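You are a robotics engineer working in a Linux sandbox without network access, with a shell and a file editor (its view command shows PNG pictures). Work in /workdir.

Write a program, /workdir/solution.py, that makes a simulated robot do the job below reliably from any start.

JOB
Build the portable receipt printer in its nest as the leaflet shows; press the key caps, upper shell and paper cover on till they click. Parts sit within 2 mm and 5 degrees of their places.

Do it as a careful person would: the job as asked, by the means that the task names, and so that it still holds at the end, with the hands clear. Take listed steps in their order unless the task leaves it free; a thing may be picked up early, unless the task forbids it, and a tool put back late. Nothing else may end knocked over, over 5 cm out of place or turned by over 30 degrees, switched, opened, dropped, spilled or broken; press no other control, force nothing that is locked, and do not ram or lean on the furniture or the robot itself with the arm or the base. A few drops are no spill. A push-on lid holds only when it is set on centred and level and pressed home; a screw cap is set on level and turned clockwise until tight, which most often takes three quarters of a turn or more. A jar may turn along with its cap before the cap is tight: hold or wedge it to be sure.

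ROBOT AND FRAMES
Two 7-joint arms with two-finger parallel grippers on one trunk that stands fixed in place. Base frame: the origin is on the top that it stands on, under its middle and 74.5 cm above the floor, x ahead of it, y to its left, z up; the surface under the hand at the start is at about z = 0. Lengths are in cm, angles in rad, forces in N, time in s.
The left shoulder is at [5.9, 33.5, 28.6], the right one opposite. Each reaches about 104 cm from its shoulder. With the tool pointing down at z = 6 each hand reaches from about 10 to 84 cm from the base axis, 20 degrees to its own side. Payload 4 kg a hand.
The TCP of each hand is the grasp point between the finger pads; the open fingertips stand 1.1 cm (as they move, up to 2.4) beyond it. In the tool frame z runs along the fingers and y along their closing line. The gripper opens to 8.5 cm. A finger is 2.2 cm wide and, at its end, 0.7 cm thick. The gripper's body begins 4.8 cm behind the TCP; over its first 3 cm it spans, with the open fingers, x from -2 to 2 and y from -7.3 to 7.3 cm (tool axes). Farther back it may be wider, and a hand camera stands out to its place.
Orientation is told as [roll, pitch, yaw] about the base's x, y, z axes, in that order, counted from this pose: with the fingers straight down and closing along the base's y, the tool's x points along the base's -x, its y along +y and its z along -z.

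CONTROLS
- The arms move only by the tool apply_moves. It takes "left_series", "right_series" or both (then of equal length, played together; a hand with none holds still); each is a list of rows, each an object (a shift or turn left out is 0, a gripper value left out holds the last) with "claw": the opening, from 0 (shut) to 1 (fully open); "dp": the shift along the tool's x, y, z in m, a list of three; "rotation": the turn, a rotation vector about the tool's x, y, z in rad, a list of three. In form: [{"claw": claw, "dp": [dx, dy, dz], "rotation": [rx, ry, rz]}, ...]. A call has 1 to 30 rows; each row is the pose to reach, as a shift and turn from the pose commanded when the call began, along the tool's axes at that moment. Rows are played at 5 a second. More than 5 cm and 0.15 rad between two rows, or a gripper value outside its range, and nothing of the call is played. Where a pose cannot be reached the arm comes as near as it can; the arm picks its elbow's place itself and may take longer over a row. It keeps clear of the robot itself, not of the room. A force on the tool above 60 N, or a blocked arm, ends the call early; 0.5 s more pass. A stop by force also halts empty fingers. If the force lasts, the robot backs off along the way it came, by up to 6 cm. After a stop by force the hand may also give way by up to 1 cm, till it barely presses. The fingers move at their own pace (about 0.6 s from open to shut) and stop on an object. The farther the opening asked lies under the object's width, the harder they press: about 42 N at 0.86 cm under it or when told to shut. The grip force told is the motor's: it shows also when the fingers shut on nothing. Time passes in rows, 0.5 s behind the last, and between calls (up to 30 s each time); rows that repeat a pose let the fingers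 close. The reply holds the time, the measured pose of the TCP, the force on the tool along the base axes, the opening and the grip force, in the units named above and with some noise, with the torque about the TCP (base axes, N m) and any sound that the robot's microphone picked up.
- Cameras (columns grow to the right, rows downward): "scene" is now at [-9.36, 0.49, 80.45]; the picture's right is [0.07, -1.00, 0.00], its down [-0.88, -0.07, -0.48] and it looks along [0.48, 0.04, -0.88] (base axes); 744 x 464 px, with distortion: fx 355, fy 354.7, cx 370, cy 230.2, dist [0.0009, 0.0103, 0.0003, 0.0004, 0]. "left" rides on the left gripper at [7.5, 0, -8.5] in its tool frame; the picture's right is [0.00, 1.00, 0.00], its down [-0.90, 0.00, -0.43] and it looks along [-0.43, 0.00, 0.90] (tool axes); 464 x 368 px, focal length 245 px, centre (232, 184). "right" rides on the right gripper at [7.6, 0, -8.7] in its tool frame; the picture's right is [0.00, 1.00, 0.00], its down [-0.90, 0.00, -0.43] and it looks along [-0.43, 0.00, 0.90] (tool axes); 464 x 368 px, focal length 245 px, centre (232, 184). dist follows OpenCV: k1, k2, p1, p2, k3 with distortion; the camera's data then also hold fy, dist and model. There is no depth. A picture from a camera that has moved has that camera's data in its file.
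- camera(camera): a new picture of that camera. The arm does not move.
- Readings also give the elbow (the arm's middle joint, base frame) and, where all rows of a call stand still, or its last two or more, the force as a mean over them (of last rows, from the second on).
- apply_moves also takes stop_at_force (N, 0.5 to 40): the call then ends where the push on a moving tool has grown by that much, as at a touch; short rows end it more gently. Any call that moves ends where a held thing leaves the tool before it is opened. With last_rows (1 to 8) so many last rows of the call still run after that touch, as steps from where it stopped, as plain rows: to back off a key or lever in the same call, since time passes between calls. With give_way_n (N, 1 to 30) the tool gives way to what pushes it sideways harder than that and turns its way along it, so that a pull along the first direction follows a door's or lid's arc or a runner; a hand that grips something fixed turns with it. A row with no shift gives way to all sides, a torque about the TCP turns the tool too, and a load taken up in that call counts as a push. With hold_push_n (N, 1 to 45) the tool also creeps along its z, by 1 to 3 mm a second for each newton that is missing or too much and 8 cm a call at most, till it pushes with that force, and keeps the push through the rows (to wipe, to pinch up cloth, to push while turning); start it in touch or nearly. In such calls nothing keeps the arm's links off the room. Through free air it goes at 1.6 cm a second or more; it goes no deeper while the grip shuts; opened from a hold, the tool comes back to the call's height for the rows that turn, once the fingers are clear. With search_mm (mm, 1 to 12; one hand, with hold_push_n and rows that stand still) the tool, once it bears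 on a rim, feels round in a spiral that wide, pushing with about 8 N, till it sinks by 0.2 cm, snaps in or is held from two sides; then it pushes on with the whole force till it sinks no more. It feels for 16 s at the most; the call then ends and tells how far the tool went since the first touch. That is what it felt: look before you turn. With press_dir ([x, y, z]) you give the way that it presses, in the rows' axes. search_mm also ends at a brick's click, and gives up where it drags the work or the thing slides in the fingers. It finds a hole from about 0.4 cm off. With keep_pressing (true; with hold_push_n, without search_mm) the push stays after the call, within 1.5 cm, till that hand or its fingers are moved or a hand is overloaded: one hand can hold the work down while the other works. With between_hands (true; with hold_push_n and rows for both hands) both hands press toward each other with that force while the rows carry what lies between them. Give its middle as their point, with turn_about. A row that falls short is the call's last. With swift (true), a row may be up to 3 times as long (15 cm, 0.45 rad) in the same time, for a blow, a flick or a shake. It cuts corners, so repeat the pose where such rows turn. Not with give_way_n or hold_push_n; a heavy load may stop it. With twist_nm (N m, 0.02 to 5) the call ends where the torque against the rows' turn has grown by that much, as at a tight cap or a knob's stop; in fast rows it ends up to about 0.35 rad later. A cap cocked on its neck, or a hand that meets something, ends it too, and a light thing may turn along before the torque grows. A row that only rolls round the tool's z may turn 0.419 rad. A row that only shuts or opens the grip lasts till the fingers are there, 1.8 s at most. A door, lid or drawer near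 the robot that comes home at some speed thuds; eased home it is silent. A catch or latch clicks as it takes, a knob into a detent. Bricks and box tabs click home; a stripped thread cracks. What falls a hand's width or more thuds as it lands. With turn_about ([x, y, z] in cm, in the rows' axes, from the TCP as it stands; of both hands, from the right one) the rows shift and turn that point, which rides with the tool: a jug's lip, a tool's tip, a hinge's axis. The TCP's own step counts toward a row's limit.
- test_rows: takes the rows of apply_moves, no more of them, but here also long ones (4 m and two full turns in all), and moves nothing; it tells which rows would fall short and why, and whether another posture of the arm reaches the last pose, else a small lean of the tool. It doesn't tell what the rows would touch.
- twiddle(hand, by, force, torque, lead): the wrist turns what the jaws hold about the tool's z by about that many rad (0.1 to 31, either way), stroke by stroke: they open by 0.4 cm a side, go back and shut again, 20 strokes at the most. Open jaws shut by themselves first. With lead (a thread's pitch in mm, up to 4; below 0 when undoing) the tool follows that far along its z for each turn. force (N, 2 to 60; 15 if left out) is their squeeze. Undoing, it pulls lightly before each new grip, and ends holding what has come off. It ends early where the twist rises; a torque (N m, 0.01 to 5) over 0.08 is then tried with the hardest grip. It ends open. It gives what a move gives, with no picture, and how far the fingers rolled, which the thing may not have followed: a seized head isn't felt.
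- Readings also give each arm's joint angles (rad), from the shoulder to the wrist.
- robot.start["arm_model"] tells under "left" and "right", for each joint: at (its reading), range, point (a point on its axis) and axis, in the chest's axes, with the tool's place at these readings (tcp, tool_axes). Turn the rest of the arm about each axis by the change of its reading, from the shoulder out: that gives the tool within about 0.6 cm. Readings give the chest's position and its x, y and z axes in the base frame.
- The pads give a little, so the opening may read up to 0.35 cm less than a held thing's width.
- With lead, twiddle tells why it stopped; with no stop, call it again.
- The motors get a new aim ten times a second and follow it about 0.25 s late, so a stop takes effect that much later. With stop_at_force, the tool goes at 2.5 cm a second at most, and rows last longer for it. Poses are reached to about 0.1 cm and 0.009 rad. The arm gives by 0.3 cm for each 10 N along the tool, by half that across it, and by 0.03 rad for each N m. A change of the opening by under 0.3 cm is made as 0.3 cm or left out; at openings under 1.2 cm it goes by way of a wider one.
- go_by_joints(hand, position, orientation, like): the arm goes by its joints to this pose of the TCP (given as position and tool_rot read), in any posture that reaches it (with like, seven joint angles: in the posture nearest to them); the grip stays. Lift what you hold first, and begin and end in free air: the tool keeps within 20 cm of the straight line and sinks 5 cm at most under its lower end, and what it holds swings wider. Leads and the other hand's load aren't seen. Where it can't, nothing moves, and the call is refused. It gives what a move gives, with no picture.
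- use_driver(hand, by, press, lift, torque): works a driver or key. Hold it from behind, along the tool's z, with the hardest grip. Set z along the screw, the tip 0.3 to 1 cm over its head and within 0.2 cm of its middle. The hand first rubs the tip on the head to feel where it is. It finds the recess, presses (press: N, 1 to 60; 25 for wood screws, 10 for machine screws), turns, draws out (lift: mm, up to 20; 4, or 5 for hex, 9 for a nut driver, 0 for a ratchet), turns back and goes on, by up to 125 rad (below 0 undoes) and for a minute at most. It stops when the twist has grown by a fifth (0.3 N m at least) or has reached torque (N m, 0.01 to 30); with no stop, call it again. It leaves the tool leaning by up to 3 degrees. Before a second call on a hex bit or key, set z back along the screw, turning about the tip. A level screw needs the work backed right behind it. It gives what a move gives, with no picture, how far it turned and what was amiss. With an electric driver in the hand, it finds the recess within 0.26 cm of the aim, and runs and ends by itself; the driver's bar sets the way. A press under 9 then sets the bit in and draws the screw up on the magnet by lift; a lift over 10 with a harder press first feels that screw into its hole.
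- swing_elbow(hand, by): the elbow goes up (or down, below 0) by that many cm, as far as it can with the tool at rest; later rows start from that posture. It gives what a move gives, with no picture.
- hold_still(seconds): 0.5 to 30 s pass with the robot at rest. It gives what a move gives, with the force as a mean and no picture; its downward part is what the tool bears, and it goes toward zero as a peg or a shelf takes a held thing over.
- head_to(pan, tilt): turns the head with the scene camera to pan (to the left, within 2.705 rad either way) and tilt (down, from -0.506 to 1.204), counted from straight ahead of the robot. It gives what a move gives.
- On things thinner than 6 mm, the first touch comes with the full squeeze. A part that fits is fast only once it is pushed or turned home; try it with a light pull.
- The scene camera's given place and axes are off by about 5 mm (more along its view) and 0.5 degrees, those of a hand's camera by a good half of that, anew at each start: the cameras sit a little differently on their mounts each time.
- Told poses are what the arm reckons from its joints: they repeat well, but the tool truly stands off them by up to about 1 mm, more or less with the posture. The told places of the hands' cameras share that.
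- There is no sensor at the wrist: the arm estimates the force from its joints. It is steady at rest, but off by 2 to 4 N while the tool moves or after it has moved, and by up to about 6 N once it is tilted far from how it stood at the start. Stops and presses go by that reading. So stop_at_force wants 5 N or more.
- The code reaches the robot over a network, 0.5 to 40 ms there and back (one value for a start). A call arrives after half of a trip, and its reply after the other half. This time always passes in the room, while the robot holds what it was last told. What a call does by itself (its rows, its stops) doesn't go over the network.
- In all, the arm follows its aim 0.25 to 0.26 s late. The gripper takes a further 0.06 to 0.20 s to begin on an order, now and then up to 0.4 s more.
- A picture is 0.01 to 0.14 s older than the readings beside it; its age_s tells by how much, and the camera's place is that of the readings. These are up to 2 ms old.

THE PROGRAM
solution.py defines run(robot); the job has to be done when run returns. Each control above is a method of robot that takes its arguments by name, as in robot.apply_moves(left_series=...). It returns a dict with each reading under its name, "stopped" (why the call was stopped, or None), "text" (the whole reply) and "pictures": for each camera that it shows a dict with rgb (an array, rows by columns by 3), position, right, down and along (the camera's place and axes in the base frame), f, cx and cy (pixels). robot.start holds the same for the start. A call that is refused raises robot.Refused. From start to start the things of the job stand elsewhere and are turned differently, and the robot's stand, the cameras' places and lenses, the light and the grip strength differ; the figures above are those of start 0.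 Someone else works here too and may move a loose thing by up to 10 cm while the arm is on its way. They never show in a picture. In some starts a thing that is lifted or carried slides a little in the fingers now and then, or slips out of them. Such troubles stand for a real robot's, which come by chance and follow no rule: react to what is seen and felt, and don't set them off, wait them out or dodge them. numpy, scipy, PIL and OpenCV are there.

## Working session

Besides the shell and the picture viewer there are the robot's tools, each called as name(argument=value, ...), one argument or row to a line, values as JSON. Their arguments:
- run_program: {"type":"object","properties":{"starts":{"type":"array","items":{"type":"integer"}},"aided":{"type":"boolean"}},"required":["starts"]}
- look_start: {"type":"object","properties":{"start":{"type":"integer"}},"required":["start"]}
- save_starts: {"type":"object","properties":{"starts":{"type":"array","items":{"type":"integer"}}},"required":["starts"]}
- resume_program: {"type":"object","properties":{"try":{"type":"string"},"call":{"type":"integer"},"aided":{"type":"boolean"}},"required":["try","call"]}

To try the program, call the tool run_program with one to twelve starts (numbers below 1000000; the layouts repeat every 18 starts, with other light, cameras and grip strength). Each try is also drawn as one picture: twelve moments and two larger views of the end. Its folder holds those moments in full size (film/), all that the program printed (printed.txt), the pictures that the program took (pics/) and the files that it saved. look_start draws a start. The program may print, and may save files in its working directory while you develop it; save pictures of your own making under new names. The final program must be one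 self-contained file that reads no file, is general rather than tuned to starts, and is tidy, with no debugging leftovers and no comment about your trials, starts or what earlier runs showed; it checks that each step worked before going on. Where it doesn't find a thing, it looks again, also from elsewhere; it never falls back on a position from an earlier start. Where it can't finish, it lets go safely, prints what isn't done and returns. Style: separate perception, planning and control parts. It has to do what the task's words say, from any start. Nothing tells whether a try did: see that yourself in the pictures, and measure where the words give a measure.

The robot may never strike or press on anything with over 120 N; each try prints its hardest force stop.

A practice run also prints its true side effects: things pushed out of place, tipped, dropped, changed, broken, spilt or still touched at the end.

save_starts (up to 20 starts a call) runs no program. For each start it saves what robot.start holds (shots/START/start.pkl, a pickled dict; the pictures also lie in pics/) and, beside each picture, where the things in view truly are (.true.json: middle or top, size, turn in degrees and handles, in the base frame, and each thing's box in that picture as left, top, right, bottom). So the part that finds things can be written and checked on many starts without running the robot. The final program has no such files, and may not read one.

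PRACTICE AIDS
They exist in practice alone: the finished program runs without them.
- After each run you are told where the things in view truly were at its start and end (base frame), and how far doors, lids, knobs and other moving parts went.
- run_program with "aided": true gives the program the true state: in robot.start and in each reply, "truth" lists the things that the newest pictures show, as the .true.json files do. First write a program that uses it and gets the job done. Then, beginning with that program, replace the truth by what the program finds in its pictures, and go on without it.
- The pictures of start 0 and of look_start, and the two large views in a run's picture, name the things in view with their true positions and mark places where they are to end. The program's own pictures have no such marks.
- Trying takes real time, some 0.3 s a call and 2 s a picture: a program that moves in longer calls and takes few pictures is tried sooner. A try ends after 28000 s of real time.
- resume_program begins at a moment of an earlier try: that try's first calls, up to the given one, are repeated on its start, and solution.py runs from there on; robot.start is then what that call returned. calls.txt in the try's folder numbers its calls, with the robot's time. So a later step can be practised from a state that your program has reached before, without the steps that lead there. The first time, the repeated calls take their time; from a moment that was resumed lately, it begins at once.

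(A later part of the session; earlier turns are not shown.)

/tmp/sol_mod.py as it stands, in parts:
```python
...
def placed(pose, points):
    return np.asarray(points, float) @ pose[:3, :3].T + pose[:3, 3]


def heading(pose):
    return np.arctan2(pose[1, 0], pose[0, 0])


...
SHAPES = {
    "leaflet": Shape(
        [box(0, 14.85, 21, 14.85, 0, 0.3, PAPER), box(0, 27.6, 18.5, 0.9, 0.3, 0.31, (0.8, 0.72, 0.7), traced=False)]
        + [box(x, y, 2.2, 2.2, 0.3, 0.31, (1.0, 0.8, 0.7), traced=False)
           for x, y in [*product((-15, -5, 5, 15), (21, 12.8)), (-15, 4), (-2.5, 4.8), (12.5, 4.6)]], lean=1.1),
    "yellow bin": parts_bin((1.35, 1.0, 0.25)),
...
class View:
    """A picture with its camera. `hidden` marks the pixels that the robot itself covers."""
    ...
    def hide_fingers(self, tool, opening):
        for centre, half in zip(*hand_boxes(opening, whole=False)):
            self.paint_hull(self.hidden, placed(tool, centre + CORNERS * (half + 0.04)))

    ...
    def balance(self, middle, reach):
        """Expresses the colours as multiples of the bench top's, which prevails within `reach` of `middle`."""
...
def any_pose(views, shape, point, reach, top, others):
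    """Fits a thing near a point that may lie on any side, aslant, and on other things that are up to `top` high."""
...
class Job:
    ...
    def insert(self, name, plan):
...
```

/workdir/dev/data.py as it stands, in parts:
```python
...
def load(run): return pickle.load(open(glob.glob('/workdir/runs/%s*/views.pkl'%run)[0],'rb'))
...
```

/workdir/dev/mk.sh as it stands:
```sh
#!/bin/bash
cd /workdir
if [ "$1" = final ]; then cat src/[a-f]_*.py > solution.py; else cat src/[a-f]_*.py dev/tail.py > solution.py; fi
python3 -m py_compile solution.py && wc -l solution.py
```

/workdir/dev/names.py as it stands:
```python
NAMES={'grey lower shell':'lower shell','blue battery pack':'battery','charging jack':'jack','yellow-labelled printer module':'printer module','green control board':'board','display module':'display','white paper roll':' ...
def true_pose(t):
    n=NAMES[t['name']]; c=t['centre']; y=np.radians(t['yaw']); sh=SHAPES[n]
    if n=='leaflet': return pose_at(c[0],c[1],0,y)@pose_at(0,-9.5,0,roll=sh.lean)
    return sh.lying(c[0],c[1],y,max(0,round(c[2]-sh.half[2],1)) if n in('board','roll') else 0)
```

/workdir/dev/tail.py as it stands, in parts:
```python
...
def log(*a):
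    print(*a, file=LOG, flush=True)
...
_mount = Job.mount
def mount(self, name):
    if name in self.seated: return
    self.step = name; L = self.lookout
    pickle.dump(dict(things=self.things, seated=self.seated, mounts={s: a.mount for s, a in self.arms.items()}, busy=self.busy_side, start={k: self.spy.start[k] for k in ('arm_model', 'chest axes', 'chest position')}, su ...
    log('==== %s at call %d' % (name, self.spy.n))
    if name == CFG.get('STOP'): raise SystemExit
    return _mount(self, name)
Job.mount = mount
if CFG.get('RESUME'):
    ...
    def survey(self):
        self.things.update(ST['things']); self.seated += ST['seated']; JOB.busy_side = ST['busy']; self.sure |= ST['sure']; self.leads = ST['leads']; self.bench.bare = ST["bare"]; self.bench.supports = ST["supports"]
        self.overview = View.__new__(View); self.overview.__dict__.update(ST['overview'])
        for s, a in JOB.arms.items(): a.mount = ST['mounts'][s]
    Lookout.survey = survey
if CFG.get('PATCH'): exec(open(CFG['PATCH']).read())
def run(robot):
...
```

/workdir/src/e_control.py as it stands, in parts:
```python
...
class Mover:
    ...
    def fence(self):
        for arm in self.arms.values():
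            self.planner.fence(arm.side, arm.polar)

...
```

```bash
cd /workdir && python3 - <<'EOF'
s=open('/workdir/dev/tail.py').read()
s=s.replace("    return _mount(self, name)\n","    try: return _mount(self, name)\n    except Trouble: raise\n    except Exception: log('TROUBLE CRASH', traceback.format_exc()); raise\n")
s=s.replace("        for s, a in JOB.arms.items(): a.mount = ST['mounts'][s]\n","        for s, a in JOB.arms.items(): a.mount = ST['mounts'][s]\n        self.mover.fence()\n")
open('/workdir/dev/tail.py','w').write(s)
EOF
echo "CAP=2200; RESUME='/workdir/runs/035_start313/state_156.pkl'; CALL=187; STOP='board'" > dev/cfg.py; bash dev/mk.sh
```

```text
2426 solution.py
```

resume_program(
  try="035_start313",
  call=187,
  aided=true,
)

```text
start 313: the program ran to its end; ended at 1710 s after 440 calls; force stops 0; side effects: none; picture: runs/038_start313/film.png
truly, at the start (base frame, cm): grey lower shell middle [34.5, 19.7, 1.4], turned -119.0 degrees; blue battery pack middle [52.2, 19.8, 1.0], turned 43.0 degrees; charging jack middle [35.8, -1.0, 0.6], turned -108.0 degrees; yellow-labelled printer module middle [45.9, 30.7, 1.6], turned 142.0 degrees; green control board middle [42.0, 7.1, 1.9], turned -133.0 degrees; display module middle [10.5, 2.7, 0.6], turned -133.0 degrees; white paper roll middle [4.8, 8.5, 1.5], turned 133.0 degrees; green key cap middle [14.4, -12.8, 0.6], turned 156.0 degrees; red key cap middle [30.1, -0.9, 0.6], turned -135.0 degrees; orange upper shell middle [-12.7, -7.4, 1.3], turned 64.0 degrees; smoked paper cover middle [15.8, -5.0, 0.6], turned -45.0 degrees; leaflet middle [42.0, -16.4, 13.3], turned -136.0 degrees; yellow parts bin middle [84.0, 19.2, 3.8], turned -135.0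 degrees
truly, at the end (base frame, cm): grey lower shell middle [23.2, 6.5, 2.2], turned -135.0 degrees; blue battery pack middle [33.7, 11.5, 1.0], turned 39.0 degrees; charging jack middle [21.3, 7.4, 1.7], turned 1.0 degrees; yellow-labelled printer module middle [45.9, 30.7, 1.6], turned 142.0 degrees; green control board middle [42.0, 7.1, 1.9], turned -133.0 degrees; display module middle [10.5, 2.7, 0.6], turned -133.0 degrees; white paper roll middle [5.2, 8.7, 1.5], turned 135.0 degrees; green key cap middle [14.4, -12.8, 0.6], turned 156.0 degrees; red key cap middle [30.1, -0.9, 0.6], turned -135.0 degrees; orange upper shell middle [-12.7, -7.4, 1.3], turned 64.0 degrees; smoked paper cover middle [15.8, -5.0, 0.6], turned -45.0 degrees; roll cradle middle [4.1, -12.6, 0.6], turned -135.0 degrees
Stopped: the jack is nowhere to be seen.
Not mounted: jack, battery, printer module, board, red cap, green cap, display, upper shell, roll, cover.
```

```bash
cd /workdir && grep -v "^  \[\|      fit \|      best " runs/038_start313/log.txt | cut -c1-170 | head -90
```

```text
==== battery at call 187
next_part battery
approach battery 
review 
view_of [18.89 10.82  1.04]
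   TROUBLE in review the jack has left its place
free_hands 
==== jack at call 193
find jack
view_of [18.89 10.82  1.04]
examine jack [5.49 9.9  0.  ] 
      ANY jack q0.48 n15 tilt 97 z 2.23 18s vs truth [-17.89   2.98   0.46] -149.6 tilt 90
next_part jack
approach roll 
park left  
find roll
view_of [4.88 8.58 0.  ]
view_of [4.88 8.58 0.  ]
withdraw [4.88 8.58 0.  ]
park right 
look_round 
overview 4s
      black bin MISSING  0
      roll MISSING  0
view_of [16.76 -3.53  0.  ]
view_of [ 6.04 28.25  0.  ]
view_of [-15.1    6.96   0.  ]
park right  
view_of [6.11 7.04 0.  ]
park left  
view_of [27.33  7.11  0.  ]
view_of [-4.46 -3.61  0.  ]
view_of [  6.19 -14.18   0.  ]
park right  
view_of [-15.17  28.18   0.  ]
park right  
view_of [-4.6  38.82  0.  ]
park left  
park left  
view_of [16.68 17.68  0.  ]
park left  
park left  
view_of [16.61 38.89  0.  ]
park left  
view_of [-4.53 17.61  0.  ]
park left  
view_of [-15.03 -14.25   0.  ]
view_of [ 5.97 49.46  0.  ]
view_of [37.82 38.97  0.  ]
view_of [27.18 49.54  0.  ]
view_of [ 38.04 -24.67   0.  ]
view_of [  6.26 -35.39   0.  ]
view_of [ 27.4 -14.1   0. ]
view_of [ 48.61 -14.03   0.  ]
view_of [48.47 28.4   0.  ]
view_of [ 27.47 -35.32   0.  ]
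view_of [37.97 -3.46  0.  ]
view_of [48.54  7.18  0.  ]
park left  
view_of [ -4.38 -24.82   0.  ]
park right  
park right  
park right  
view_of [59.18 -3.39  0.  ]
view_of [ 16.83 -24.75   0.  ]
park right  
park right  
view_of [48.39 49.61  0.  ]
park right  
view_of [59.04 39.04  0.  ]
view_of [69.75  7.26  0.  ]
view_of [69.68 28.47  0.  ]
view_of [37.9  17.75  0.  ]
view_of [59.11 17.83  0.  ]
view_of [27.25 28.32  0.  ]
park left  
   TROUBLE in approach the roll is not where it was seen
free_hands 
next_part jack
approach jack 
park left  
take jack right cost 12.9 grip [0.   0.   0.   0.   1.34] open 3.1 tilt 0.00 final False
   TROUBLE in take the fingers did not close on the jack as they should
free_hands 
find jack
view_of [3.79 9.95 2.23]
examine jack [7.6  7.61 0.  ] 
      ANY jack q0.28 n30 tilt 135 z 1.86 15s vs truth [-13.21  -1.06  -0.25] 40.8 tilt 90
examine jack [3.79 9.95 2.23] 
      ANY jack q0.31 n50 tilt 4 z -0.32 11s vs truth [-17.57   3.24  -1.45] -145.4 tilt 90
```

```bash
cd /workdir && bash dev/mk.sh final >/dev/null && cp solution.py /tmp/sol_mod.py && tail -1 runs/038_start313/log.txt && grep "ANY" runs/038_start313/log.txt | cut -c1-110 && cat > /tmp/tl.py <<'EOF'
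import sys,pickle,time
sys.path.insert(0,'/tmp')
import numpy as np, sol_mod as S
V=pickle.load(open('/workdir/runs/038_start313/views.pkl','rb'))
def mk(v):
    view=S.View(v['pic'], v['tool']@v['mount']); view.hide_fingers(v['tool'],v['opening']); view.balance(v['tool'][:3,3],20); return view
nest=V[0]['things']['nest']
ok=[]
for k,v in enumerate(V):
    d=np.linalg.norm(v['tool'][:2,3]-nest[:2,3])
    if d<9: ok.append(k); print(k, v['tool'][:3,3].round(1), round(S.heading(v['tool']),2))
T=V[2]['things']; others=[(S.SHAPES[n],T[n]) for n in ('nest','lower shell')]
views=[mk(V[k]) for k in ok[:3]]
for x in (-2,2):
  for y in (-5,0,5):
    p=S.placed(nest,(x,y,0)); t=time.time()
    f=S.any_pose(views,S.SHAPES['jack'],p,2.5,3.08,others)
    print(x,y,'q%.2f n%d'%(f.quality,f.count), S.placed(f.pose,S.SHAPES['jack'].middle).round(2), 'tilt %.0f'%np.degrees(np.arccos(f.pose[2,2])), '%.0fs'%(time.time()-t))
EOF
python3 /tmp/tl.py
```

```text
END seated 1 clock 1710.0 pics 115 cpu 802
      ANY jack q0.48 n15 tilt 97 z 2.23 18s vs truth [-17.89   2.98   0.46] -149.6 tilt 90
      ANY jack q0.28 n30 tilt 135 z 1.86 15s vs truth [-13.21  -1.06  -0.25] 40.8 tilt 90
      ANY jack q0.31 n50 tilt 4 z -0.32 11s vs truth [-17.57   3.24  -1.45] -145.4 tilt 90
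      ANY jack q0.35 n25 tilt 106 z 2.64 8s vs truth [24.9  19.81  0.78] 159.7 tilt 90
      ANY jack q0.29 n19 tilt 138 z 1.72 19s vs truth [-26.33  -4.47  -0.4 ] 69.5 tilt 90
0 [21.7  8.  10.6] 0.79
1 [18.9 10.9 15. ] 2.62
2 [18.9 10.8 15. ] 0.52
12 [27.4  7.1 14.9] 0.52
53 [20.8 12.2 15. ] -1.57
56 [31.5  5.6 14.9] 2.62
86 [30.4 10.9 15. ] 1.57
87 [23.7  0.6 14.9] 1.57
-2 -5 q0.42 n53 [21.46 13.93  1.83] tilt 77 29s
-2 0 q0.28 n21 [25.5   7.63  1.25] tilt 136 24s
-2 5 q0.38 n43 [30.6   4.56  2.45] tilt 103 25s
2 -5 q0.38 n33 [18.19  6.51  2.38] tilt 172 25s
2 0 q0.47 n43 [21.31  7.35  1.65] tilt 88 27s
2 5 q0.35 n19 [23.3   0.19  1.2 ] tilt 161 27s
```

```bash
cd /workdir && ls && wc -l src/*.py solution.py /tmp/final_034.py && cat dev/cfg.py && cat dev/mk.sh && diff /tmp/final_034.py solution.py
```

```text
__pycache__
dev
pics
runs
shots
solution.py
src
start0
    86 src/a_head.py
   201 src/b_model.py
   617 src/c_see.py
   520 src/d_plan.py
   218 src/e_control.py
   644 src/f_job.py
  2286 solution.py
  2247 /tmp/final_034.py
  6819 total
CAP=2200; RESUME='/workdir/runs/035_start313/state_156.pkl'; CALL=187; STOP='board'
#!/bin/bash
cd /workdir
if [ "$1" = final ]; then cat src/[a-f]_*.py > solution.py; else cat src/[a-f]_*.py dev/tail.py > solution.py; fi
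python3 -m py_compile solution.py && wc -l solution.py
158a159
>         self.hides_in_hand = self.radius < 4 or clear       # it shows too few edges between the fingers to be measured
1542a1544,1552
>     def relax(self):
>         """Yields to what pushes or twists the tool sideways, so that no friction lifts the work along with the hand."""
>         for _ in range(4):
>             force, torque = self.reading("wrist_force") * [1, 1, 0], self.reading("moment") * [0, 0, 1]
>             if np.linalg.norm(force) < 2 and abs(torque[2]) < 0.15:
>                 break
>             axes = self.aim[:3, :3]
>             self.go((twisted(self.aim, np.r_[0.04 * force @ axes, 0.035 * torque @ axes]), 1.0))
> 
1657a1668,1672
>     def due(self):
>         """The parts that are not in their seats, in the order of the leaflet."""
>         return [name for name in STEPS if name not in self.seated]
> 
>     @property
1659c1674
<         return [name for name in STEPS if name in self.things and name not in self.seated]
---
>         return [name for name in self.due if name in self.things]
1877c1892
<         if shape.radius < 4 or shape.clear:     # such a part shows too few edges between the fingers
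---
>         if shape.hides_in_hand:
1901a1917,1930
>     def is_gone(self, view, name):
>         """Whether a picture lacks the edges that a mounted part should show."""
>         found = fit(view, SHAPES[name], self.things[name], self.beside(name), IN_SEAT)
>         return found.count >= 8 and found.quality < 0.4 * found.count / (found.count + 4)
> 
>     def review(self, view):
>         """Makes sure that the parts which only rest in the open printer are still in their seats."""
>         for name in self.seated if "upper shell" not in self.seated else ():
>             if not SHAPES[name].seat.clicks and self.is_gone(view, name):
>                 if self.is_gone(self.view_of(self.things[name][:3, 3]) or view, name):
>                     self.seated.remove(name)
>                     self.lose(name)
>                     raise Trouble(f"the {name} has left its place")
> 
1992c2021,2023
<             self.lookout.measure_host(arm.look(), SHAPES[name].seat.host)
---
>             view = arm.look()
>             self.lookout.measure_host(view, SHAPES[name].seat.host)
>             self.lookout.review(view)
2090c2121
<         seatings = self.planner.seatings(name) if name == STEPS[len(self.seated)] else []
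---
>         seatings = self.planner.seatings(name) if name == self.lookout.due[0] else []
2131,2132c2162,2163
<         seat, release, clicks = SHAPES[arm.load.name].seat, arm.load.grip.release, arm.clicks
<         gate = seat.lead - release
---
>         shape, release, clicks = SHAPES[arm.load.name], arm.load.grip.release, arm.clicks
>         seat, gate = shape.seat, shape.seat.lead - release
2134c2165
<         least = arm.floor - CRUISE + self.planner.top_near(put[:3, 3], 14 + SHAPES[arm.load.name].radius) + 0.8
---
>         least = arm.floor - CRUISE + self.planner.top_near(put[:3, 3], 14 + shape.radius) + 0.8
2150a2182,2184
>             arm.relax()
>             if shape.hides_in_hand:     # it may have slid unseen: below the rim of its guides is deep enough
>                 slack = max(slack, min(gate - 0.2, 0.65))
2202c2236
<         """Tries to get a part into its seat till it is there."""
---
>         """Tries to get a part into its seat till it is there, or till an earlier one has to be put back."""
2206a2241,2242
>                 if name != self.lookout.due[0]:
>                     return
2239,2240c2275,2277
<             for name in STEPS:
<                 self.mount(name)
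---
>             for _ in range(2 * len(STEPS)):
>                 if self.lookout.due:
>                     self.mount(self.lookout.due[0])
2242c2279
<             print(f"Stopped: {trouble}. Not mounted: {', '.join(STEPS[len(self.seated):])}.")
---
>             print(f"Stopped: {trouble}.")
2243a2281,2282
>         if self.lookout.due:
>             print(f"Not mounted: {', '.join(self.lookout.due)}.")
```

```bash
cd /workdir && cat src/a_head.py src/b_model.py
```

```text
"""Builds the portable receipt printer in its nest, in the order of the leaflet.

Lengths are in cm, angles in rad, forces in N. A pose is a 4 x 4 matrix in the base frame.
The file has five parts: models of the things, perception, planning, control, and the job.
"""
from collections import namedtuple
from itertools import chain, islice, product
from operator import itemgetter

import cv2
import numpy as np
from scipy.spatial.distance import cdist
from scipy.spatial.transform import Rotation

PI = np.pi
SIDES = ("left", "right")
FINGERS_DOWN = np.diag([-1.0, 1.0, -1.0, 1.0])
CORNERS = np.array(list(product((-1, 1), repeat=3)), float)
first = itemgetter(0)


class Trouble(Exception):
    """A step did not work."""


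class Missing(Trouble):
    """A part was not found, though it was looked for everywhere."""


def pose_at(x=0.0, y=0.0, z=0.0, yaw=0.0, pitch=0.0, roll=0.0):
    pose = np.eye(4)
    pose[:3, :3] = Rotation.from_euler("xyz", [roll, pitch, yaw]).as_matrix()
    pose[:3, 3] = x, y, z
    return pose


def shifted(pose, shift):
    out = pose.copy()
    out[:3, 3] += shift
    return out


def raised(pose, height):
    return shifted(pose, [0.0, 0.0, height])


def twisted(pose, twist):
    """The pose after a shift and a turn (a rotation vector) along its own axes."""
    step = np.eye(4)
    step[:3, :3] = Rotation.from_rotvec(twist[3:]).as_matrix()
    step[:3, 3] = twist[:3]
    return pose @ step


def inverse(pose):
    return np.linalg.inv(pose)


def twist_between(a, b):
    step = inverse(a) @ b
    return np.r_[step[:3, 3], Rotation.from_matrix(step[:3, :3]).as_rotvec()]


def placed(pose, points):
    return np.asarray(points, float) @ pose[:3, :3].T + pose[:3, 3]


def heading(pose):
    return np.arctan2(pose[1, 0], pose[0, 0])


def levelled(pose, height):
    return pose_at(*pose[:2, 3], height, heading(pose))


def is_toppled(pose):
    return bool(pose[2, 2] < 0.75)


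def wrapped(angle):
    return (angle + PI) % (2 * PI) - PI


def unit(v):
    return v / np.maximum(np.linalg.norm(v, axis=-1, keepdims=True), 1e-9)


# ======================================================================== models of the things

# Colours are given as multiples of the bench top's colour in the same picture.
BENCH = (1.0, 1.0, 1.0)
BROWN = (1.07, 0.72, 0.48)
YELLOW = (1.58, 1.3, 0.46)
STEEL = (1.35, 1.3, 1.3)
WHITE = (1.58, 1.5, 1.45)
PAPER = (1.45, 1.38, 1.3)
GREY = (0.56, 0.55, 0.58)
BLACK = (0.34, 0.34, 0.36)
CHARCOAL = (0.44, 0.43, 0.46)
SHADE = (0.46, 0.39, 0.36)
ORANGE = (1.56, 0.8, 0.42)
BLUE = (0.52, 0.86, 1.27)
PCB = (0.46, 0.78, 0.52)
GREEN = (0.56, 1.14, 0.66)
RED = (1.42, 0.55, 0.52)
GLASS = (0.3, 0.38, 0.42)
SMOKE = (0.62, 0.63, 0.66)

# A solid is a box, or a cylinder along one of its axes. Its edges are traced in pictures if `traced`.
Solid = namedtuple("Solid", "centre half colour axis fillet traced")
# A grip: its place on the part, the fingertips' height, the closing line's direction and the width held. Seating the
# part with it has a `risk`, infinite where the fingers have no room; the part is let go `release` above its seat.
Grip = namedtuple("Grip", "x y tip direction width risk release")
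NO_ROOM = np.inf
# Where a part goes: on which host, at which pose there, and how far above that it first meets its guides. It is
# pushed on in the grip till it `clicks`, or afterwards at the point `press`.
Seat = namedtuple("Seat", "host pose lead clicks press", defaults=(False, None))


def box(x, y, hx, hy, z0, z1, colour, fillet=0.0, traced=True, axis=-1):
    return Solid((x, y, (z0 + z1) / 2), (hx, hy, (z1 - z0) / 2), colour, axis, fillet, traced)


def post(x, y, r, z0, z1, colour, traced=True):
    return box(x, y, r, r, z0, z1, colour, traced=traced, axis=2)


def mirrored(solids, axes=(0,)):
    for axis in axes:
        flip = np.where(np.arange(3) == axis, -1, 1)
        solids = solids + [s._replace(centre=tuple(flip * s.centre)) for s in solids]
    return solids


def tray(x, y, hx, hy, wall, z0, z1, colour, traced=True):
    return ([box(x + s * (hx - wall / 2), y, wall / 2, hy, z0, z1, colour, traced=traced) for s in (-1, 1)]
            + [box(x, y + s * (hy - wall / 2), hx, wall / 2, z0, z1, colour, traced=traced) for s in (-1, 1)])


class Shape:
    """A thing made of solids, in a frame whose origin lies under its middle."""

    def __init__(self, solids, fold=1, grips=(), seat=None, rests=(0.0,), lean=0.0, clear=False, sheens=(0.0,), marked=False):
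        self.solids, self.grips, self.seat = solids, grips, seat
        self.fold = fold        # how many turns about z look alike; 0 for a round thing
        self.rests = rests      # the heights at which it may lie
        self.lean = lean        # how far it leans about its x axis as it stands
        self.clear = clear
        self.sheens = sheens    # how much white light its surface may mirror
        self.marked = marked    # its last solid is a dark mark on one face, and all that tells its top from its bottom
        self.centres = np.array([s.centre for s in solids], float)
        self.halves = np.array([s.half for s in solids], float)
        self.colours = np.array([s.colour for s in solids], float)
        self.round = np.array([[s.axis >= 0 and k != s.axis for k in range(3)] for s in solids])
        low, high = (self.centres - self.halves).min(0), (self.centres + self.halves).max(0)
        self.middle, self.half, self.top = (low + high) / 2, (high - low) / 2, high[2]
        self.corners = self.middle + CORNERS * self.half
        self.radius = float(np.hypot(*self.half[:2]))
        self.hides_in_hand = self.radius < 4 or clear       # it shows too few edges between the fingers to be measured
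        self.turns = [pose_at(yaw=2 * PI * k / (fold or 16)) for k in range(fold or 16)]
        # The sides that it may come to lie on after a fall; only small things topple.
        count = 1 if self.radius > 2.5 else (2, 5, 3)[fold]
        self.lies = [pose_at(roll=roll) for roll in (0, PI / 2, PI, -PI / 2)][:count] + [pose_at(pitch=-PI / 2)][:count // 5]

    def lying(self, x, y, yaw, z=None):
        return pose_at(x, y, self.rests[0] if z is None else z, yaw, roll=self.lean)

    def bottom(self, pose):
        return placed(pose, self.corners)[:, 2].min()


def across(width, tip, direction, risk=0.0, slides=(0.0,), x=0.0, y=0.0, release=0.0):
    """Grips across a part, set off sideways by each of the slides."""
    return [Grip(x - s * np.sin(direction), y + s * np.cos(direction), tip, direction, width, risk, release) for s in slides]


def key_cap(colour, x):
    return Shape([post(0, 0, 0.64, 0, 1.18, colour), post(0, 0, 0.17, 0, 0.01, SHADE, traced=False)], fold=0, marked=True,
                 grips=across(1.3, 0.45, 0) + across(1.3, 0.3, 0, NO_ROOM, slides=(0.6, -0.6)),
                 seat=Seat("board", pose_at(x, -1.5, 0.57), 0.55, clicks=True))


def parts_bin(colour):
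    return Shape([box(0, 0, 8.0, 5.75, 0, 0.4, tuple(0.7 * c for c in colour), traced=False)]
                 + tray(0, 0, 8.5, 6.25, 0.6, 0, 7.5, colour), fold=2)


SHAPES = {
    "leaflet": Shape(
        [box(0, 14.85, 21, 14.85, 0, 0.3, PAPER), box(0, 27.6, 18.5, 0.9, 0.3, 0.31, (0.8, 0.72, 0.7), traced=False)]
        + [box(x, y, 2.2, 2.2, 0.3, 0.31, (1.0, 0.8, 0.7), traced=False)
           for x, y in [*product((-15, -5, 5, 15), (21, 12.8)), (-15, 4), (-2.5, 4.8), (12.5, 4.6)]], lean=1.1),
    "yellow bin": parts_bin((1.35, 1.0, 0.25)),
    "black bin": parts_bin((0.36, 0.34, 0.36)),
    "nest": Shape(
        [box(0, 0, 6.24, 8.83, 0, 0.81, BROWN, fillet=0.12), box(0, -8.19, 1.81, 0.41, 0.81, 0.82, YELLOW)]
        + mirrored([box(4.98, 6.7, 0.27, 1.6, 0.8, 1.7, BROWN, traced=False), box(3.6, 8.1, 1.0, 0.27, 0.8, 1.7, BROWN, traced=False),
                    box(4.6, 6.7, 0.12, 1.6, 0.8, 1.4, BROWN, traced=False), box(3.6, 7.7, 1.0, 0.12, 0.8, 1.4, BROWN, traced=False),
                    post(5.5, 2.5, 0.38, 0.8, 1.13, STEEL)], (0, 1))),
    "upper shell": Shape(
        [box(0, 0, 4.4, 7.5, 0, 1.95, ORANGE, fillet=0.08), box(0, -1.0, 1.79, 1.08, 1.95, 1.96, SHADE),
         box(0, 4.64, 3.02, 2.11, 1.95, 1.96, SHADE, traced=False), box(0, 1.7, 3.1, 0.21, 1.95, 2.14, BENCH)]
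        + mirrored([post(2.2, -3.6, 0.71, 1.95, 1.96, SHADE)]) + tray(0, 4.64, 3.24, 2.33, 0.22, 1.95, 2.58, ORANGE),
        grips=across(6.48, 1.88, 0, y=3.5) + across(4.66, 2.05, PI / 2, 3.0, y=4.64),
        seat=Seat("lower shell", pose_at(z=1.8), 1.7, press=(0, 0.75, 1.95))),
    "lower shell": Shape(
        [box(0, 0, 4.3, 7.4, 0, 0.24, GREY, traced=False)] + tray(0, 0, 4.39, 7.49, 0.25, 0, 1.79, GREY)
        + mirrored([post(3.0, -4.65, 0.3, 0.24, 2.28, GREY), post(3.0, 0.45, 0.3, 0.24, 2.28, GREY),
                    box(2.55, -4.23, 0.95, 0.11, 0.24, 1.04, GREY), box(2.55, -0.17, 0.95, 0.11, 0.24, 1.04, GREY),
                    box(3.55, -0.75, 0.11, 0.66, 0.24, 1.04, GREY), box(3.55, -3.65, 0.11, 0.66, 0.24, 1.04, GREY),
                    box(2.51, 1.17, 1.11, 0.13, 0.24, 1.9, GREY), box(3.92, 4.3, 0.24, 1.2, 0.24, 1.3, GREY, traced=False),
                    box(0.86, -5.97, 0.11, 1.27, 0.24, 0.73, GREY)])
        + [box(0, -4.79, 0.94, 0.11, 0.24, 0.68, GREY), box(0, -7.25, 0.4, 0.02, 0.42, 1.22, BENCH, axis=1, traced=False)],
        grips=(across(0.24, 1.12, 0, x=4.28, y=-2.1) + across(0.24, 1.12, 0, x=-4.28, y=-2.1)
               + across(0.24, 0.7, PI / 2, y=7.38)),
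        seat=Seat("nest", pose_at(z=0.8), 1.0)),
    "board": Shape(
        [box(0, 0, 3.8, 3.0, 0, 0.15, PCB), post(0, -1.6, 0.68, 0.15, 1.06, BLACK), post(2.2, -1.5, 0.72, 0.15, 0.18, RED)]
        + tray(0, 1.1, 1.99, 1.26, 0.19, 0.15, 0.62, PAPER)
        + mirrored([box(2.85, 0.86, 0.46, 0.46, 0.15, 0.23, BLACK), box(2.2, -1.5, 0.4, 0.4, 0.15, 0.49, STEEL),
                    post(2.2, -1.5, 0.16, 0.49, 1.05, BENCH, traced=False)]),
        rests=(1.4, 0.0), sheens=(0.0, 0.33),
        grips=across(7.6, -0.35, 0, slides=(0, 1.2, -1.2)) + across(3.94, 0.33, 0, y=1.1) + across(6.0, -0.35, PI / 2, NO_ROOM),
        seat=Seat("lower shell", pose_at(0, -2.1, 2.25), 0.6)),
    "battery": Shape(
        [box(0, 0, 3.32, 1.82, 0, 1.88, BLUE, fillet=0.5), box(0, 0, 2.02, 1.02, 1.88, 1.89, WHITE)], fold=2,
        grips=across(3.7, 1.15, PI / 2, slides=(0, 0.4, -0.4)) + across(6.7, 0.8, 0, NO_ROOM),
        seat=Seat("lower shell", pose_at(0, -2.18, 0.24), 0.85)),
    "roll": Shape(
        [box(0, 0, 2.85, 1.5, 0, 3.0, WHITE, axis=0)], fold=2, rests=(0.0, 0.8),
        grips=across(5.7, 2.3, 0, release=1.55) + across(3.0, 1.0, PI / 2, 6.0, slides=(0, 1.2, -1.2), release=2.85),
        seat=Seat("upper shell", pose_at(0, 4.92, -1.2), 3.85)),
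    "printer module": Shape(
        [box(0, 0, 3.05, 2.6, 0, 0.9, (0.24, 0.24, 0.27), traced=False), box(0, -2.6, 3.05, 0.1, 0, 2.6, BLACK),
         box(0, 2.05, 3.05, 0.7, 0, 2.9, BLACK, traced=False), box(0, 2.48, 2.77, 0.26, 2.95, 3.12, STEEL),
         box(0, 2.48, 2.0, 0.26, 3.12, 3.13, YELLOW), box(0, 1.97, 2.62, 0.17, 2.9, 2.95, GREY, traced=False)]
        + mirrored([box(3.19, 0.03, 0.11, 2.73, 0, 3.05, CHARCOAL), box(2.99, 1.97, 0.13, 0.7, 2.95, 3.09, STEEL),
                    box(3.4, 0, 0.15, 2.4, 0.8, 2.3, BLACK, traced=False)]),
        grips=across(7.1, 2.35, 0, slides=(0.6, 0)) + across(5.5, 1.75, PI / 2, 6.0),
        seat=Seat("lower shell", pose_at(0, 4.24, 0.24, PI), 1.75)),
    "cradle": Shape([box(0, 0, 2.5, 2.0, 0, 0.58, BROWN)] + mirrored([box(0, 1.0, 2.0, 0.2, 0.6, 1.1, BROWN, traced=False)], (1,)),
                    fold=2),
    "cover": Shape(
        [box(0, 0, 3.51, 2.61, 0, 1.17, SMOKE, fillet=0.06)], fold=2, clear=True,
        grips=across(7.0, 0.4, 0) + across(5.2, 0.4, PI / 2, slides=(0, 1, -1)),
        seat=Seat("upper shell", pose_at(0, 4.64, 1.95), 0.7, clicks=True)),
    "red cap": key_cap(RED, 2.2),
    "green cap": key_cap(GREEN, -2.2),
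    "display": Shape(
        [box(0, 0, 1.7, 1.0, 0, 1.23, STEEL), box(0, 0, 1.52, 0.82, 1.23, 1.24, GLASS)], fold=2, sheens=(0.0, 0.3, 1.7), marked=True,
        grips=across(3.4, 0.6, 0) + across(2.0, 0.3, PI / 2, NO_ROOM, slides=(0, 0.8, -0.8)),
        seat=Seat("board", pose_at(0, 1.1, 0.16), 0.55)),
    "jack": Shape(
        [box(-0.17, 0, 0.94, 0.64, 0, 1.09, CHARCOAL, fillet=0.06), box(-0.7, 0, 0.12, 0.67, 0.3, 1.12, STEEL),
         box(0.18, 0, 0.22, 0.12, 1.09, 1.15, STEEL), box(0.94, 0, 0.17, 0.42, 0.14, 0.98, STEEL, axis=0, traced=False)],
        sheens=(0.0, 0.3, 1.7),
        grips=(across(1.3, 0.55, PI / 2, x=-0.45) + across(2.2, 0.3, 0, NO_ROOM)
               + across(1.3, 0.3, PI / 2, NO_ROOM, slides=(-0.3, -1.0, 1.2))),
        seat=Seat("lower shell", pose_at(0, -6.02, 0.24, -PI / 2), 0.55)),
    "board rest": Shape([box(0, 0, 3.0, 2.2, 0, 1.4, BROWN, traced=False)], fold=2),
}
# The wall, and the ground at and behind it, in a level frame at the leaflet's lower edge.
WALL = Shape([box(0, 69.5, 300, 50, -75, 200, BENCH)])
BACKGROUND = Shape([box(0, 44, 70, 30, 0, 0.1, BENCH)])
TALL = ("leaflet", "yellow bin", "black bin")
STEPS = ("lower shell", "jack", "battery", "printer module", "board", "red cap", "green cap", "display",
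         "upper shell", "roll", "cover")

FULL_OPENING = 8.5


def fingertip(opening):
    """How far the fingertips stand beyond the TCP."""
    return float(np.interp(opening, [0, 2.1, 4.3, 5.5, 6.8, 7.6, 8.5], [2.39, 2.4, 2.21, 2.01, 1.72, 1.46, 1.1]))


def hand_boxes(opening, whole=True):
    """Centres and half sizes of boxes round the fingers and, for the whole hand, its body and cameras; in the tool frame."""
    w, t = opening / 2, fingertip(opening)
    finger = [(-1.1, 1.1, w, w + 0.72, t - 3.8, t), (-1.1, 1.1, w + 0.7, w + 1.28, t - 3.8, t - 0.55),
              (-1.9, 1.9, w - 0.1, w + 3.1, t - 6.0, t - 3.6), (-2.0, 2.0, 0.0, 6.4 + 0.22 * w, -9.2, -4.8)]
    spans = finger + [(a, b, -d, -c, e, f) for a, b, c, d, e, f in finger]
    if whole:
        spans += [(-5.8, 3.8, -2.2, 2.2, -12.2, -8.2), (3.8, 10.5, -2.3, 2.3, -13.0, -8.0), (3.8, 8.8, -4.6, 4.6, -17.6, -13.2)]
    spans = np.array(spans).reshape(-1, 3, 2)
    return spans.mean(2), (spans[..., 1] - spans[..., 0]) / 2
```

```bash
cd /workdir && sed -n 1,330p src/f_job.py
```

```text
# ======================================================================== the job

GOOD_FIT, CLEAR_FIT = 0.42, 0.5
LANDMARKS = ("nest", "upper shell", "lower shell", "board", "printer module", "battery")
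# How far a thing may be from where it is expected: along and about the three axes.
IN_NEST = np.array([0.15, 0.15, 0.02, 0.002, 0.002, 0.012])
IN_SEAT = np.array([0.2, 0.2, 0.1, 0.01, 0.01, 0.03])
IN_HAND = np.array([0.25, 0.06, 0.15, 0.004, 0.04, 0.012])


class Lookout:
    """Keeps the places of the things up to date, and goes looking for those that are missing."""

    def __init__(self, robot, planner, mover):
        self.robot, self.planner, self.mover = robot, planner, mover
        self.things, self.bench = planner.things, planner.bench
        self.seated = []
        self.sure = set()           # the things that a hand camera has seen where they are thought to be
        self.fallen = set()         # the parts that may not be standing level
        self.leads = {}             # other places where the head camera may have seen a thing
        self.overview = None

    @property
    def due(self):
        """The parts that are not in their seats, in the order of the leaflet."""
        return [name for name in STEPS if name not in self.seated]

    @property
    def loose(self):
        return [name for name in self.due if name in self.things]

    def around(self, point, reach, *skipped):
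        """The things near a point, as (shape, pose) pairs."""
        return [(SHAPES[name], pose) for name, pose in self.things.items() if name not in (*skipped, "board rest")
                and np.linalg.norm(pose[:2, 3] - point[:2]) < reach + SHAPES[name].radius]

    def beside(self, name):
        return self.around(self.things[name][:3, 3], SHAPES[name].radius + 4, name)

    # ---- with the head camera

    def read_overview(self, picture):
        """Takes the things that have no place yet from a picture of the whole bench."""
        view = View(picture)
        view.hide_spheres(TRUNK)
        for arm in self.mover.arms.values():
            view.hide_spheres(np.concatenate([arm.spheres, arm.limb.column]))
        view.balance(np.array([25.0, 0, 0]), 45)
        for name in SEARCH_ORDER:
            if name not in self.things and (name == "nest" or "nest" in self.things):
                finds = [find for find in sightings(view, name, self.things) if name not in STEPS or self.may_lie(name, find[1])]
                self.leads[name] = [pose[:3, 3] for _, pose in finds[:4]]
                if finds and finds[0][0] > (0.2 if name in STEPS else 0.25):
                    self.things[name] = finds[0][1]
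            if name in TALL and name in self.things:
                view.hidden |= view.outlines([(SHAPES[name], self.things[name])])
            if name == TALL[-1] and "leaflet" in self.things:
                view.hidden |= view.outlines([(BACKGROUND, levelled(self.things["leaflet"], 0))])
        self.bench.add(view)
        self.mover.fence()
        self.overview = view

    def look_round(self, pan):
        self.robot.head_to(pan=float(pan), tilt=1.15)
        self.read_overview(self.robot.camera(camera="scene")["pictures"]["scene"])

    def survey(self):
        """Finds the nest and the room, measures how the hand cameras sit, and has a close look at each part."""
        self.read_overview(self.robot.start["pictures"]["scene"])
        for arm in self.mover.arms.values():
            arm.raise_elbow()
        for pan in (0.0, 0.9, -0.9):
            if "nest" not in self.things:
                self.look_round(pan)
        if "nest" not in self.things:
            raise Trouble("the nest is nowhere to be seen")
        self.bench.supports += list(placed(self.things["nest"], [(-30, 20, 0), (30, 20, 0)]))
        for arm in self.mover.arms.values():
            self.calibrate(arm)
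        if not any("nest" in self.sure or self.inspect_nest() for _ in range(4)):
            raise Trouble("the nest can't be made out")
        for name in sorted(STEPS, key=lambda name: name not in self.things):
            if name not in self.sure:
                self.find(name)

    # ---- with the hand cameras

    def views_round(self, arm, point, height, dearest):
        """Pictures of a point from three sides, if the hand can take them all at a cost below the given one."""
        windings = (1.4, PI, 2 * PI - 1.4)[::1 if arm.polar[3] < PI else -1]
        choices = [self.planner.viewpoints(arm.side, point, height + rise, winding) for winding, rise in zip(windings, (0, 7.5, 0))]
        if not all(tools and tools[0][0] < dearest for tools in choices):
            return []
        return [arm.look() for tools in choices if any(self.mover.visit(arm, tool) for _, tool in tools[:3])]

    def calibrate(self, arm):
        """Finds how the hand's camera sits, from three views of a large thing."""
        for name in (name for name in LANDMARKS if name in self.things):
            views = self.views_round(arm, self.things[name][:3, 3], 9.5, 4)
            if len(views) < 3:
                continue
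            twist, found = calibrate(views, SHAPES[name], self.things[name], 0.3 if name == "nest" else PI, self.beside(name))
            if found.quality > 0.55:
                arm.mount = twisted(arm.mount, twist)
                self.settle(name, found.pose)
                if name == "nest" and facing(views, found.pose) is not found.pose:
                    self.things["nest"] = facing(views, found.pose)
                    self.things["leaflet"] = leaflet_pose(self.overview, self.things["nest"])
                    self.mover.fence()
                self.refresh(views[1])
                return

    def inspect_nest(self):
        shape, guess = SHAPES["nest"], self.things["nest"]
        view = self.view_of(guess[:3, 3])
        found = view and best_fit(view, shape, matches(view, shape, guess, 2.5, 0.2), self.beside("nest"))
        if found and found.quality > CLEAR_FIT:
            self.settle("nest", levelled(found.pose, 0.0))
        return "nest" in self.sure

    def settle(self, name, pose):
        """Notes where a hand camera has seen a thing. The first such thing shows how far the head camera is off."""
        if not self.sure and name in self.things:
            error = (pose - self.things[name])[:3, 3] * [1, 1, 0]
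            self.things.update({other: shifted(place, error) for other, place in self.things.items()})
            self.overview.camera = shifted(self.overview.camera, error)
        self.things[name] = pose
        self.sure.add(name)
        self.bench.supports.append(pose[:3, 3])
        if name == "board" and pose[2, 3] > 1 and "board rest" not in self.things:
            self.things["board rest"] = raised(pose, -pose[2, 3])

    def may_lie(self, name, pose):
        """Whether there is room for a thing at a pose. The leaflet's pictures and its lower edge can look like parts."""
        x, y, _ = placed(inverse(levelled(self.things["leaflet"], 0)), pose[:3, 3])
        return (y < (14 if abs(x) > 22 else -1.5)
                and all(thing_gap(name, pose, other, self.things[other]) > -0.35 for other in self.sure - {name} if other in self.things))

    def spot(self, view, name, point, reach=12.0):
        """Looks in a picture for a loose thing near a point, and notes its pose. Tells how well it fits, else 0."""
        shape, others = SHAPES[name], self.around(point, reach + 4, name, *set(STEPS) - self.sure)
        fits = [best_fit(view, shape, search(view, shape, point, reach, others), others)]
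        if name in self.things:
            fits.append(best_fit(view, shape, [(1.0, self.things[name])], others))
        fits = [found for found in fits if found.count > 9]
        if name in self.sure and name in self.things:
            again = fit(view, shape, self.things[name], others)
            fits += [again] * int(again.count > 6 and offset(shape, self.things[name], again.pose)[0] < 0.4)
        fits = [found for found in fits
                if found.quality > CLEAR_FIT and view.share(shape, found.pose) > 0.45 and self.may_lie(name, found.pose)]
        best = max(fits, key=lambda found: found.quality, default=Fit(None, 0.0, 0))
        if fits:
            self.settle(name, best.pose)
        return best.quality

    def refresh(self, view, skip=None):
        """Checks the loose things that should be in full view, and follows those that have been moved."""
        self.bench.add(view)
        for name in (*self.loose, "cradle"):
            shape, pose = SHAPES[name], self.things.get(name)
            if name in (skip, *self.fallen) or pose is None or view.share(shape, pose) < 0.9 or view.depth(pose[:3, 3]) > 30:
                continue
            if name not in self.sure or fit(view, shape, pose, self.beside(name)).quality < GOOD_FIT:
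                if not self.spot(view, name, pose[:3, 3], 12.0 if name in self.sure else 4.0):
                    self.sure.discard(name)

    def has_moved(self, view, name):
        shape, pose = SHAPES[name], self.things[name]
        found = fit(view, shape, pose, self.beside(name))
        return found.quality < 0.3 or np.abs(placed(found.pose, shape.corners) - placed(pose, shape.corners)).max() > 0.25

    def view_of(self, point):
        """A picture of a point of the bench from the hand that gets there best. One that is there already turns."""
        choices = []
        for arm in self.mover.arms.values():
            distance, winding = np.linalg.norm(arm.tool[:2, 3] - point[:2]), arm.polar[3]
            winding += np.copysign(2.0, PI - winding) * (distance < 7)
            choices += [(cost + 0.04 * distance, arm, tool) for cost, tool in self.planner.viewpoints(arm.side, point, 15, winding)[:3]]
        for _, arm, tool in sorted(choices, key=first):
            if self.mover.visit(arm, tool):
                return arm.look()

    def haunts(self, name):
        """Points at which to look for a part: where it was, where the head camera may see it, and then everywhere."""
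        last = self.things.get(name, self.things["nest"])[:3, 3]
        if name in self.things:
            yield from (last, last)
            del self.things[name]
        for pan in (None, np.arctan2(last[1], last[0] + 16)):
            if pan is not None:
                self.mover.withdraw(last)
                self.look_round(pan)
            yield from (point for point in self.leads.pop(name, []) if np.linalg.norm(point - last) > 4)
            self.things.pop(name, None)
        yield from self.planner.sweep(last)

    def lose(self, name):
        """Notes that a part has fallen or been knocked, near where it was."""
        self.sure.discard(name)
        self.fallen.add(name)

    def examine(self, name, point, reach):
        """Finds from three sides how a part lies that may have toppled, or come to rest on other things."""
        shape, views = SHAPES[name], []
        top = self.planner.top_near(point, reach + shape.radius, name)
        arms = sorted(self.mover.arms.values(), key=lambda arm: np.linalg.norm(arm.tool[:2, 3] - point[:2]))
        for dearest, arm in product((4, np.inf), arms):
            views += self.views_round(arm, point, max(top + 6, 9.5), dearest) if len(views) < 2 else []
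        found = len(views) > 1 and any_pose(views, shape, point, reach, top, self.around(point, reach + 4, name))
        if not found or found.quality < GOOD_FIT:
            return False
        level = levelled(found.pose, min(shape.rests, key=lambda rest: abs(rest - found.pose[2, 3])))
        if np.abs(placed(level, shape.corners) - placed(found.pose, shape.corners))[:, 2].max() < 0.3:
            self.fallen.discard(name)
        self.things[name] = found.pose if name in self.fallen else level
        self.sure.add(name)
        return True

    def retrieve(self, view, name, point, quality, dropped_here):
        """Makes sure of a fallen part, which the picture shows standing level with the given quality."""
        shape = SHAPES[name]
        if quality and (quality > 0.65 and len(shape.lies) == 1 or not self.examine(name, self.things[name][:3, 3], 1.0)):
            self.fallen.discard(name)
        if quality or dropped_here and self.in_bay(view, name):
            return True
        finds = search(view, shape, point, 14.0, self.around(point, 18, name))[:1]
        leads = [(pose[:3, 3], 1.5) for score, pose in finds if score > (0.08 if dropped_here else 0.2)] + [(point, 2.5)] * dropped_here
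        return any(self.examine(name, lead, reach + 0.2 * shape.radius) for lead, reach in leads)

    def find(self, name):
        """Looks for a loose part till a hand camera has seen it clearly."""
        self.sure.discard(name)
        for count, point in enumerate(self.haunts(name)):
            view = self.view_of(point)
            if view:
                found = self.spot(view, name, point, 14.0)
                self.refresh(view, name)
                if self.retrieve(view, name, point, found, count == 0) if name in self.fallen else found:
                    return True
        return False

    # ---- at the nest

    def in_hand(self, arm):
        """The arm's load as it is known, or as a picture shows it where it has clearly slid in the fingers."""
        name, pose, grip = arm.load
        shape, expected = SHAPES[name], arm.tool @ pose
        if shape.hides_in_hand:
            return arm.load
        view, others, tips = arm.look(), self.around(expected[:3, 3], 12), arm.tool @ pose_at(z=fingertip(grip.width))
        for doubt, least in ((1.0, 0.55), (2.5, 0.6)):
            found = fit(view, shape, expected, others, doubt * IN_HAND, tips)
            if found.quality > least and found.count > 40:
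                shift, angle = offset(shape, expected, found.pose)
                return Load(name, inverse(arm.tool) @ found.pose, grip) if shift > 0.25 or angle > 0.04 else arm.load
        return arm.load

    def align(self, view, *bodies):
        """Measures the nest together with all that is in it. The bodies, (shape, pose) pairs, may hide some of that."""
        nest, group = self.things["nest"], ["nest", *self.seated]
        riders = [(SHAPES[name], self.things[name]) for name in self.seated]
        found = fit(view, SHAPES["nest"], nest, [*bodies, *self.around(nest[:3, 3], 14, *group)], IN_NEST, riders=riders)
        if found.quality > GOOD_FIT:
            change = levelled(found.pose, nest[2, 3]) @ inverse(nest)
            self.things.update({name: change @ self.things[name] for name in group})

    def measure_host(self, view, host):
        self.align(view)
        found = fit(view, SHAPES[host], self.things[host], self.beside(host), 0.4 * IN_NEST)
        if found.quality > GOOD_FIT and found.count > 50:
            self.things[host] = levelled(found.pose, self.things[host][2, 3])

    def is_gone(self, view, name):
        """Whether a picture lacks the edges that a mounted part should show."""
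        found = fit(view, SHAPES[name], self.things[name], self.beside(name), IN_SEAT)
        return found.count >= 8 and found.quality < 0.4 * found.count / (found.count + 4)

    def review(self, view):
        """Makes sure that the parts which only rest in the open printer are still in their seats."""
        for name in self.seated if "upper shell" not in self.seated else ():
            if not SHAPES[name].seat.clicks and self.is_gone(view, name):
                if self.is_gone(self.view_of(self.things[name][:3, 3]) or view, name):
                    self.seated.remove(name)
                    self.lose(name)
                    raise Trouble(f"the {name} has left its place")

    def in_bay(self, view, name):
        """Whether a part lies sunk in its bay, where it shows no edges but only its bright top."""
        shape, seat = SHAPES[name], SHAPES[name].seat
        if seat.lead < shape.top or seat.host not in self.seated:
            return False
        home = self.planner.seat_of(name)
        top = view.project(placed(home, [(x * shape.half[0], 0, shape.top) for x in (-0.6, 0, 0.6)]))
        if np.linalg.norm((home - self.things[name])[:2, 3]) > 4 or sample(view.balanced, top).min() < 0.7:
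            return False
        self.things[name] = home
        return True

    def in_seat(self, view, name, turn):
        """Whether a part that has been let go is in its seat; None where the picture doesn't tell."""
        shape, seat = SHAPES[name], SHAPES[name].seat
        self.align(view, (shape, self.things.pop(name)))
        self.things[name] = wanted = self.things[seat.host] @ seat.pose @ turn
        if seat.lead > shape.top:
            return self.in_bay(view, name) or None
        found = fit(view, shape, wanted, self.beside(name), IN_SEAT)
        if found.quality < 0.58 * found.count / (found.count + 4) or found.count < 8:
            return False if found.quality < 0.5 and found.count > 60 else None
        shift, angle = offset(shape, wanted, found.pose)
        fits = shift < 0.3 and angle < 0.08
        self.things[name] = levelled(found.pose, wanted[2, 3]) if fits else found.pose
        return fits

    def confirm(self, arm, name, turn):
        """Checks a part that was felt to go home. It is believed to be there unless it is seen to be elsewhere."""
        view, point = arm.look(), self.things[name][:3, 3]
        verdict = self.in_seat(view, name, turn)
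        if verdict is None:
            view = self.view_of(point) or view
            verdict = self.in_seat(view, name, turn)
        if verdict is None:
            verdict = not self.spot(view, name, point, 14.0) or np.linalg.norm(self.things[name][:3, 3] - point) < 0.3
        return verdict


class Job:
    """Mounts the parts one by one."""
```

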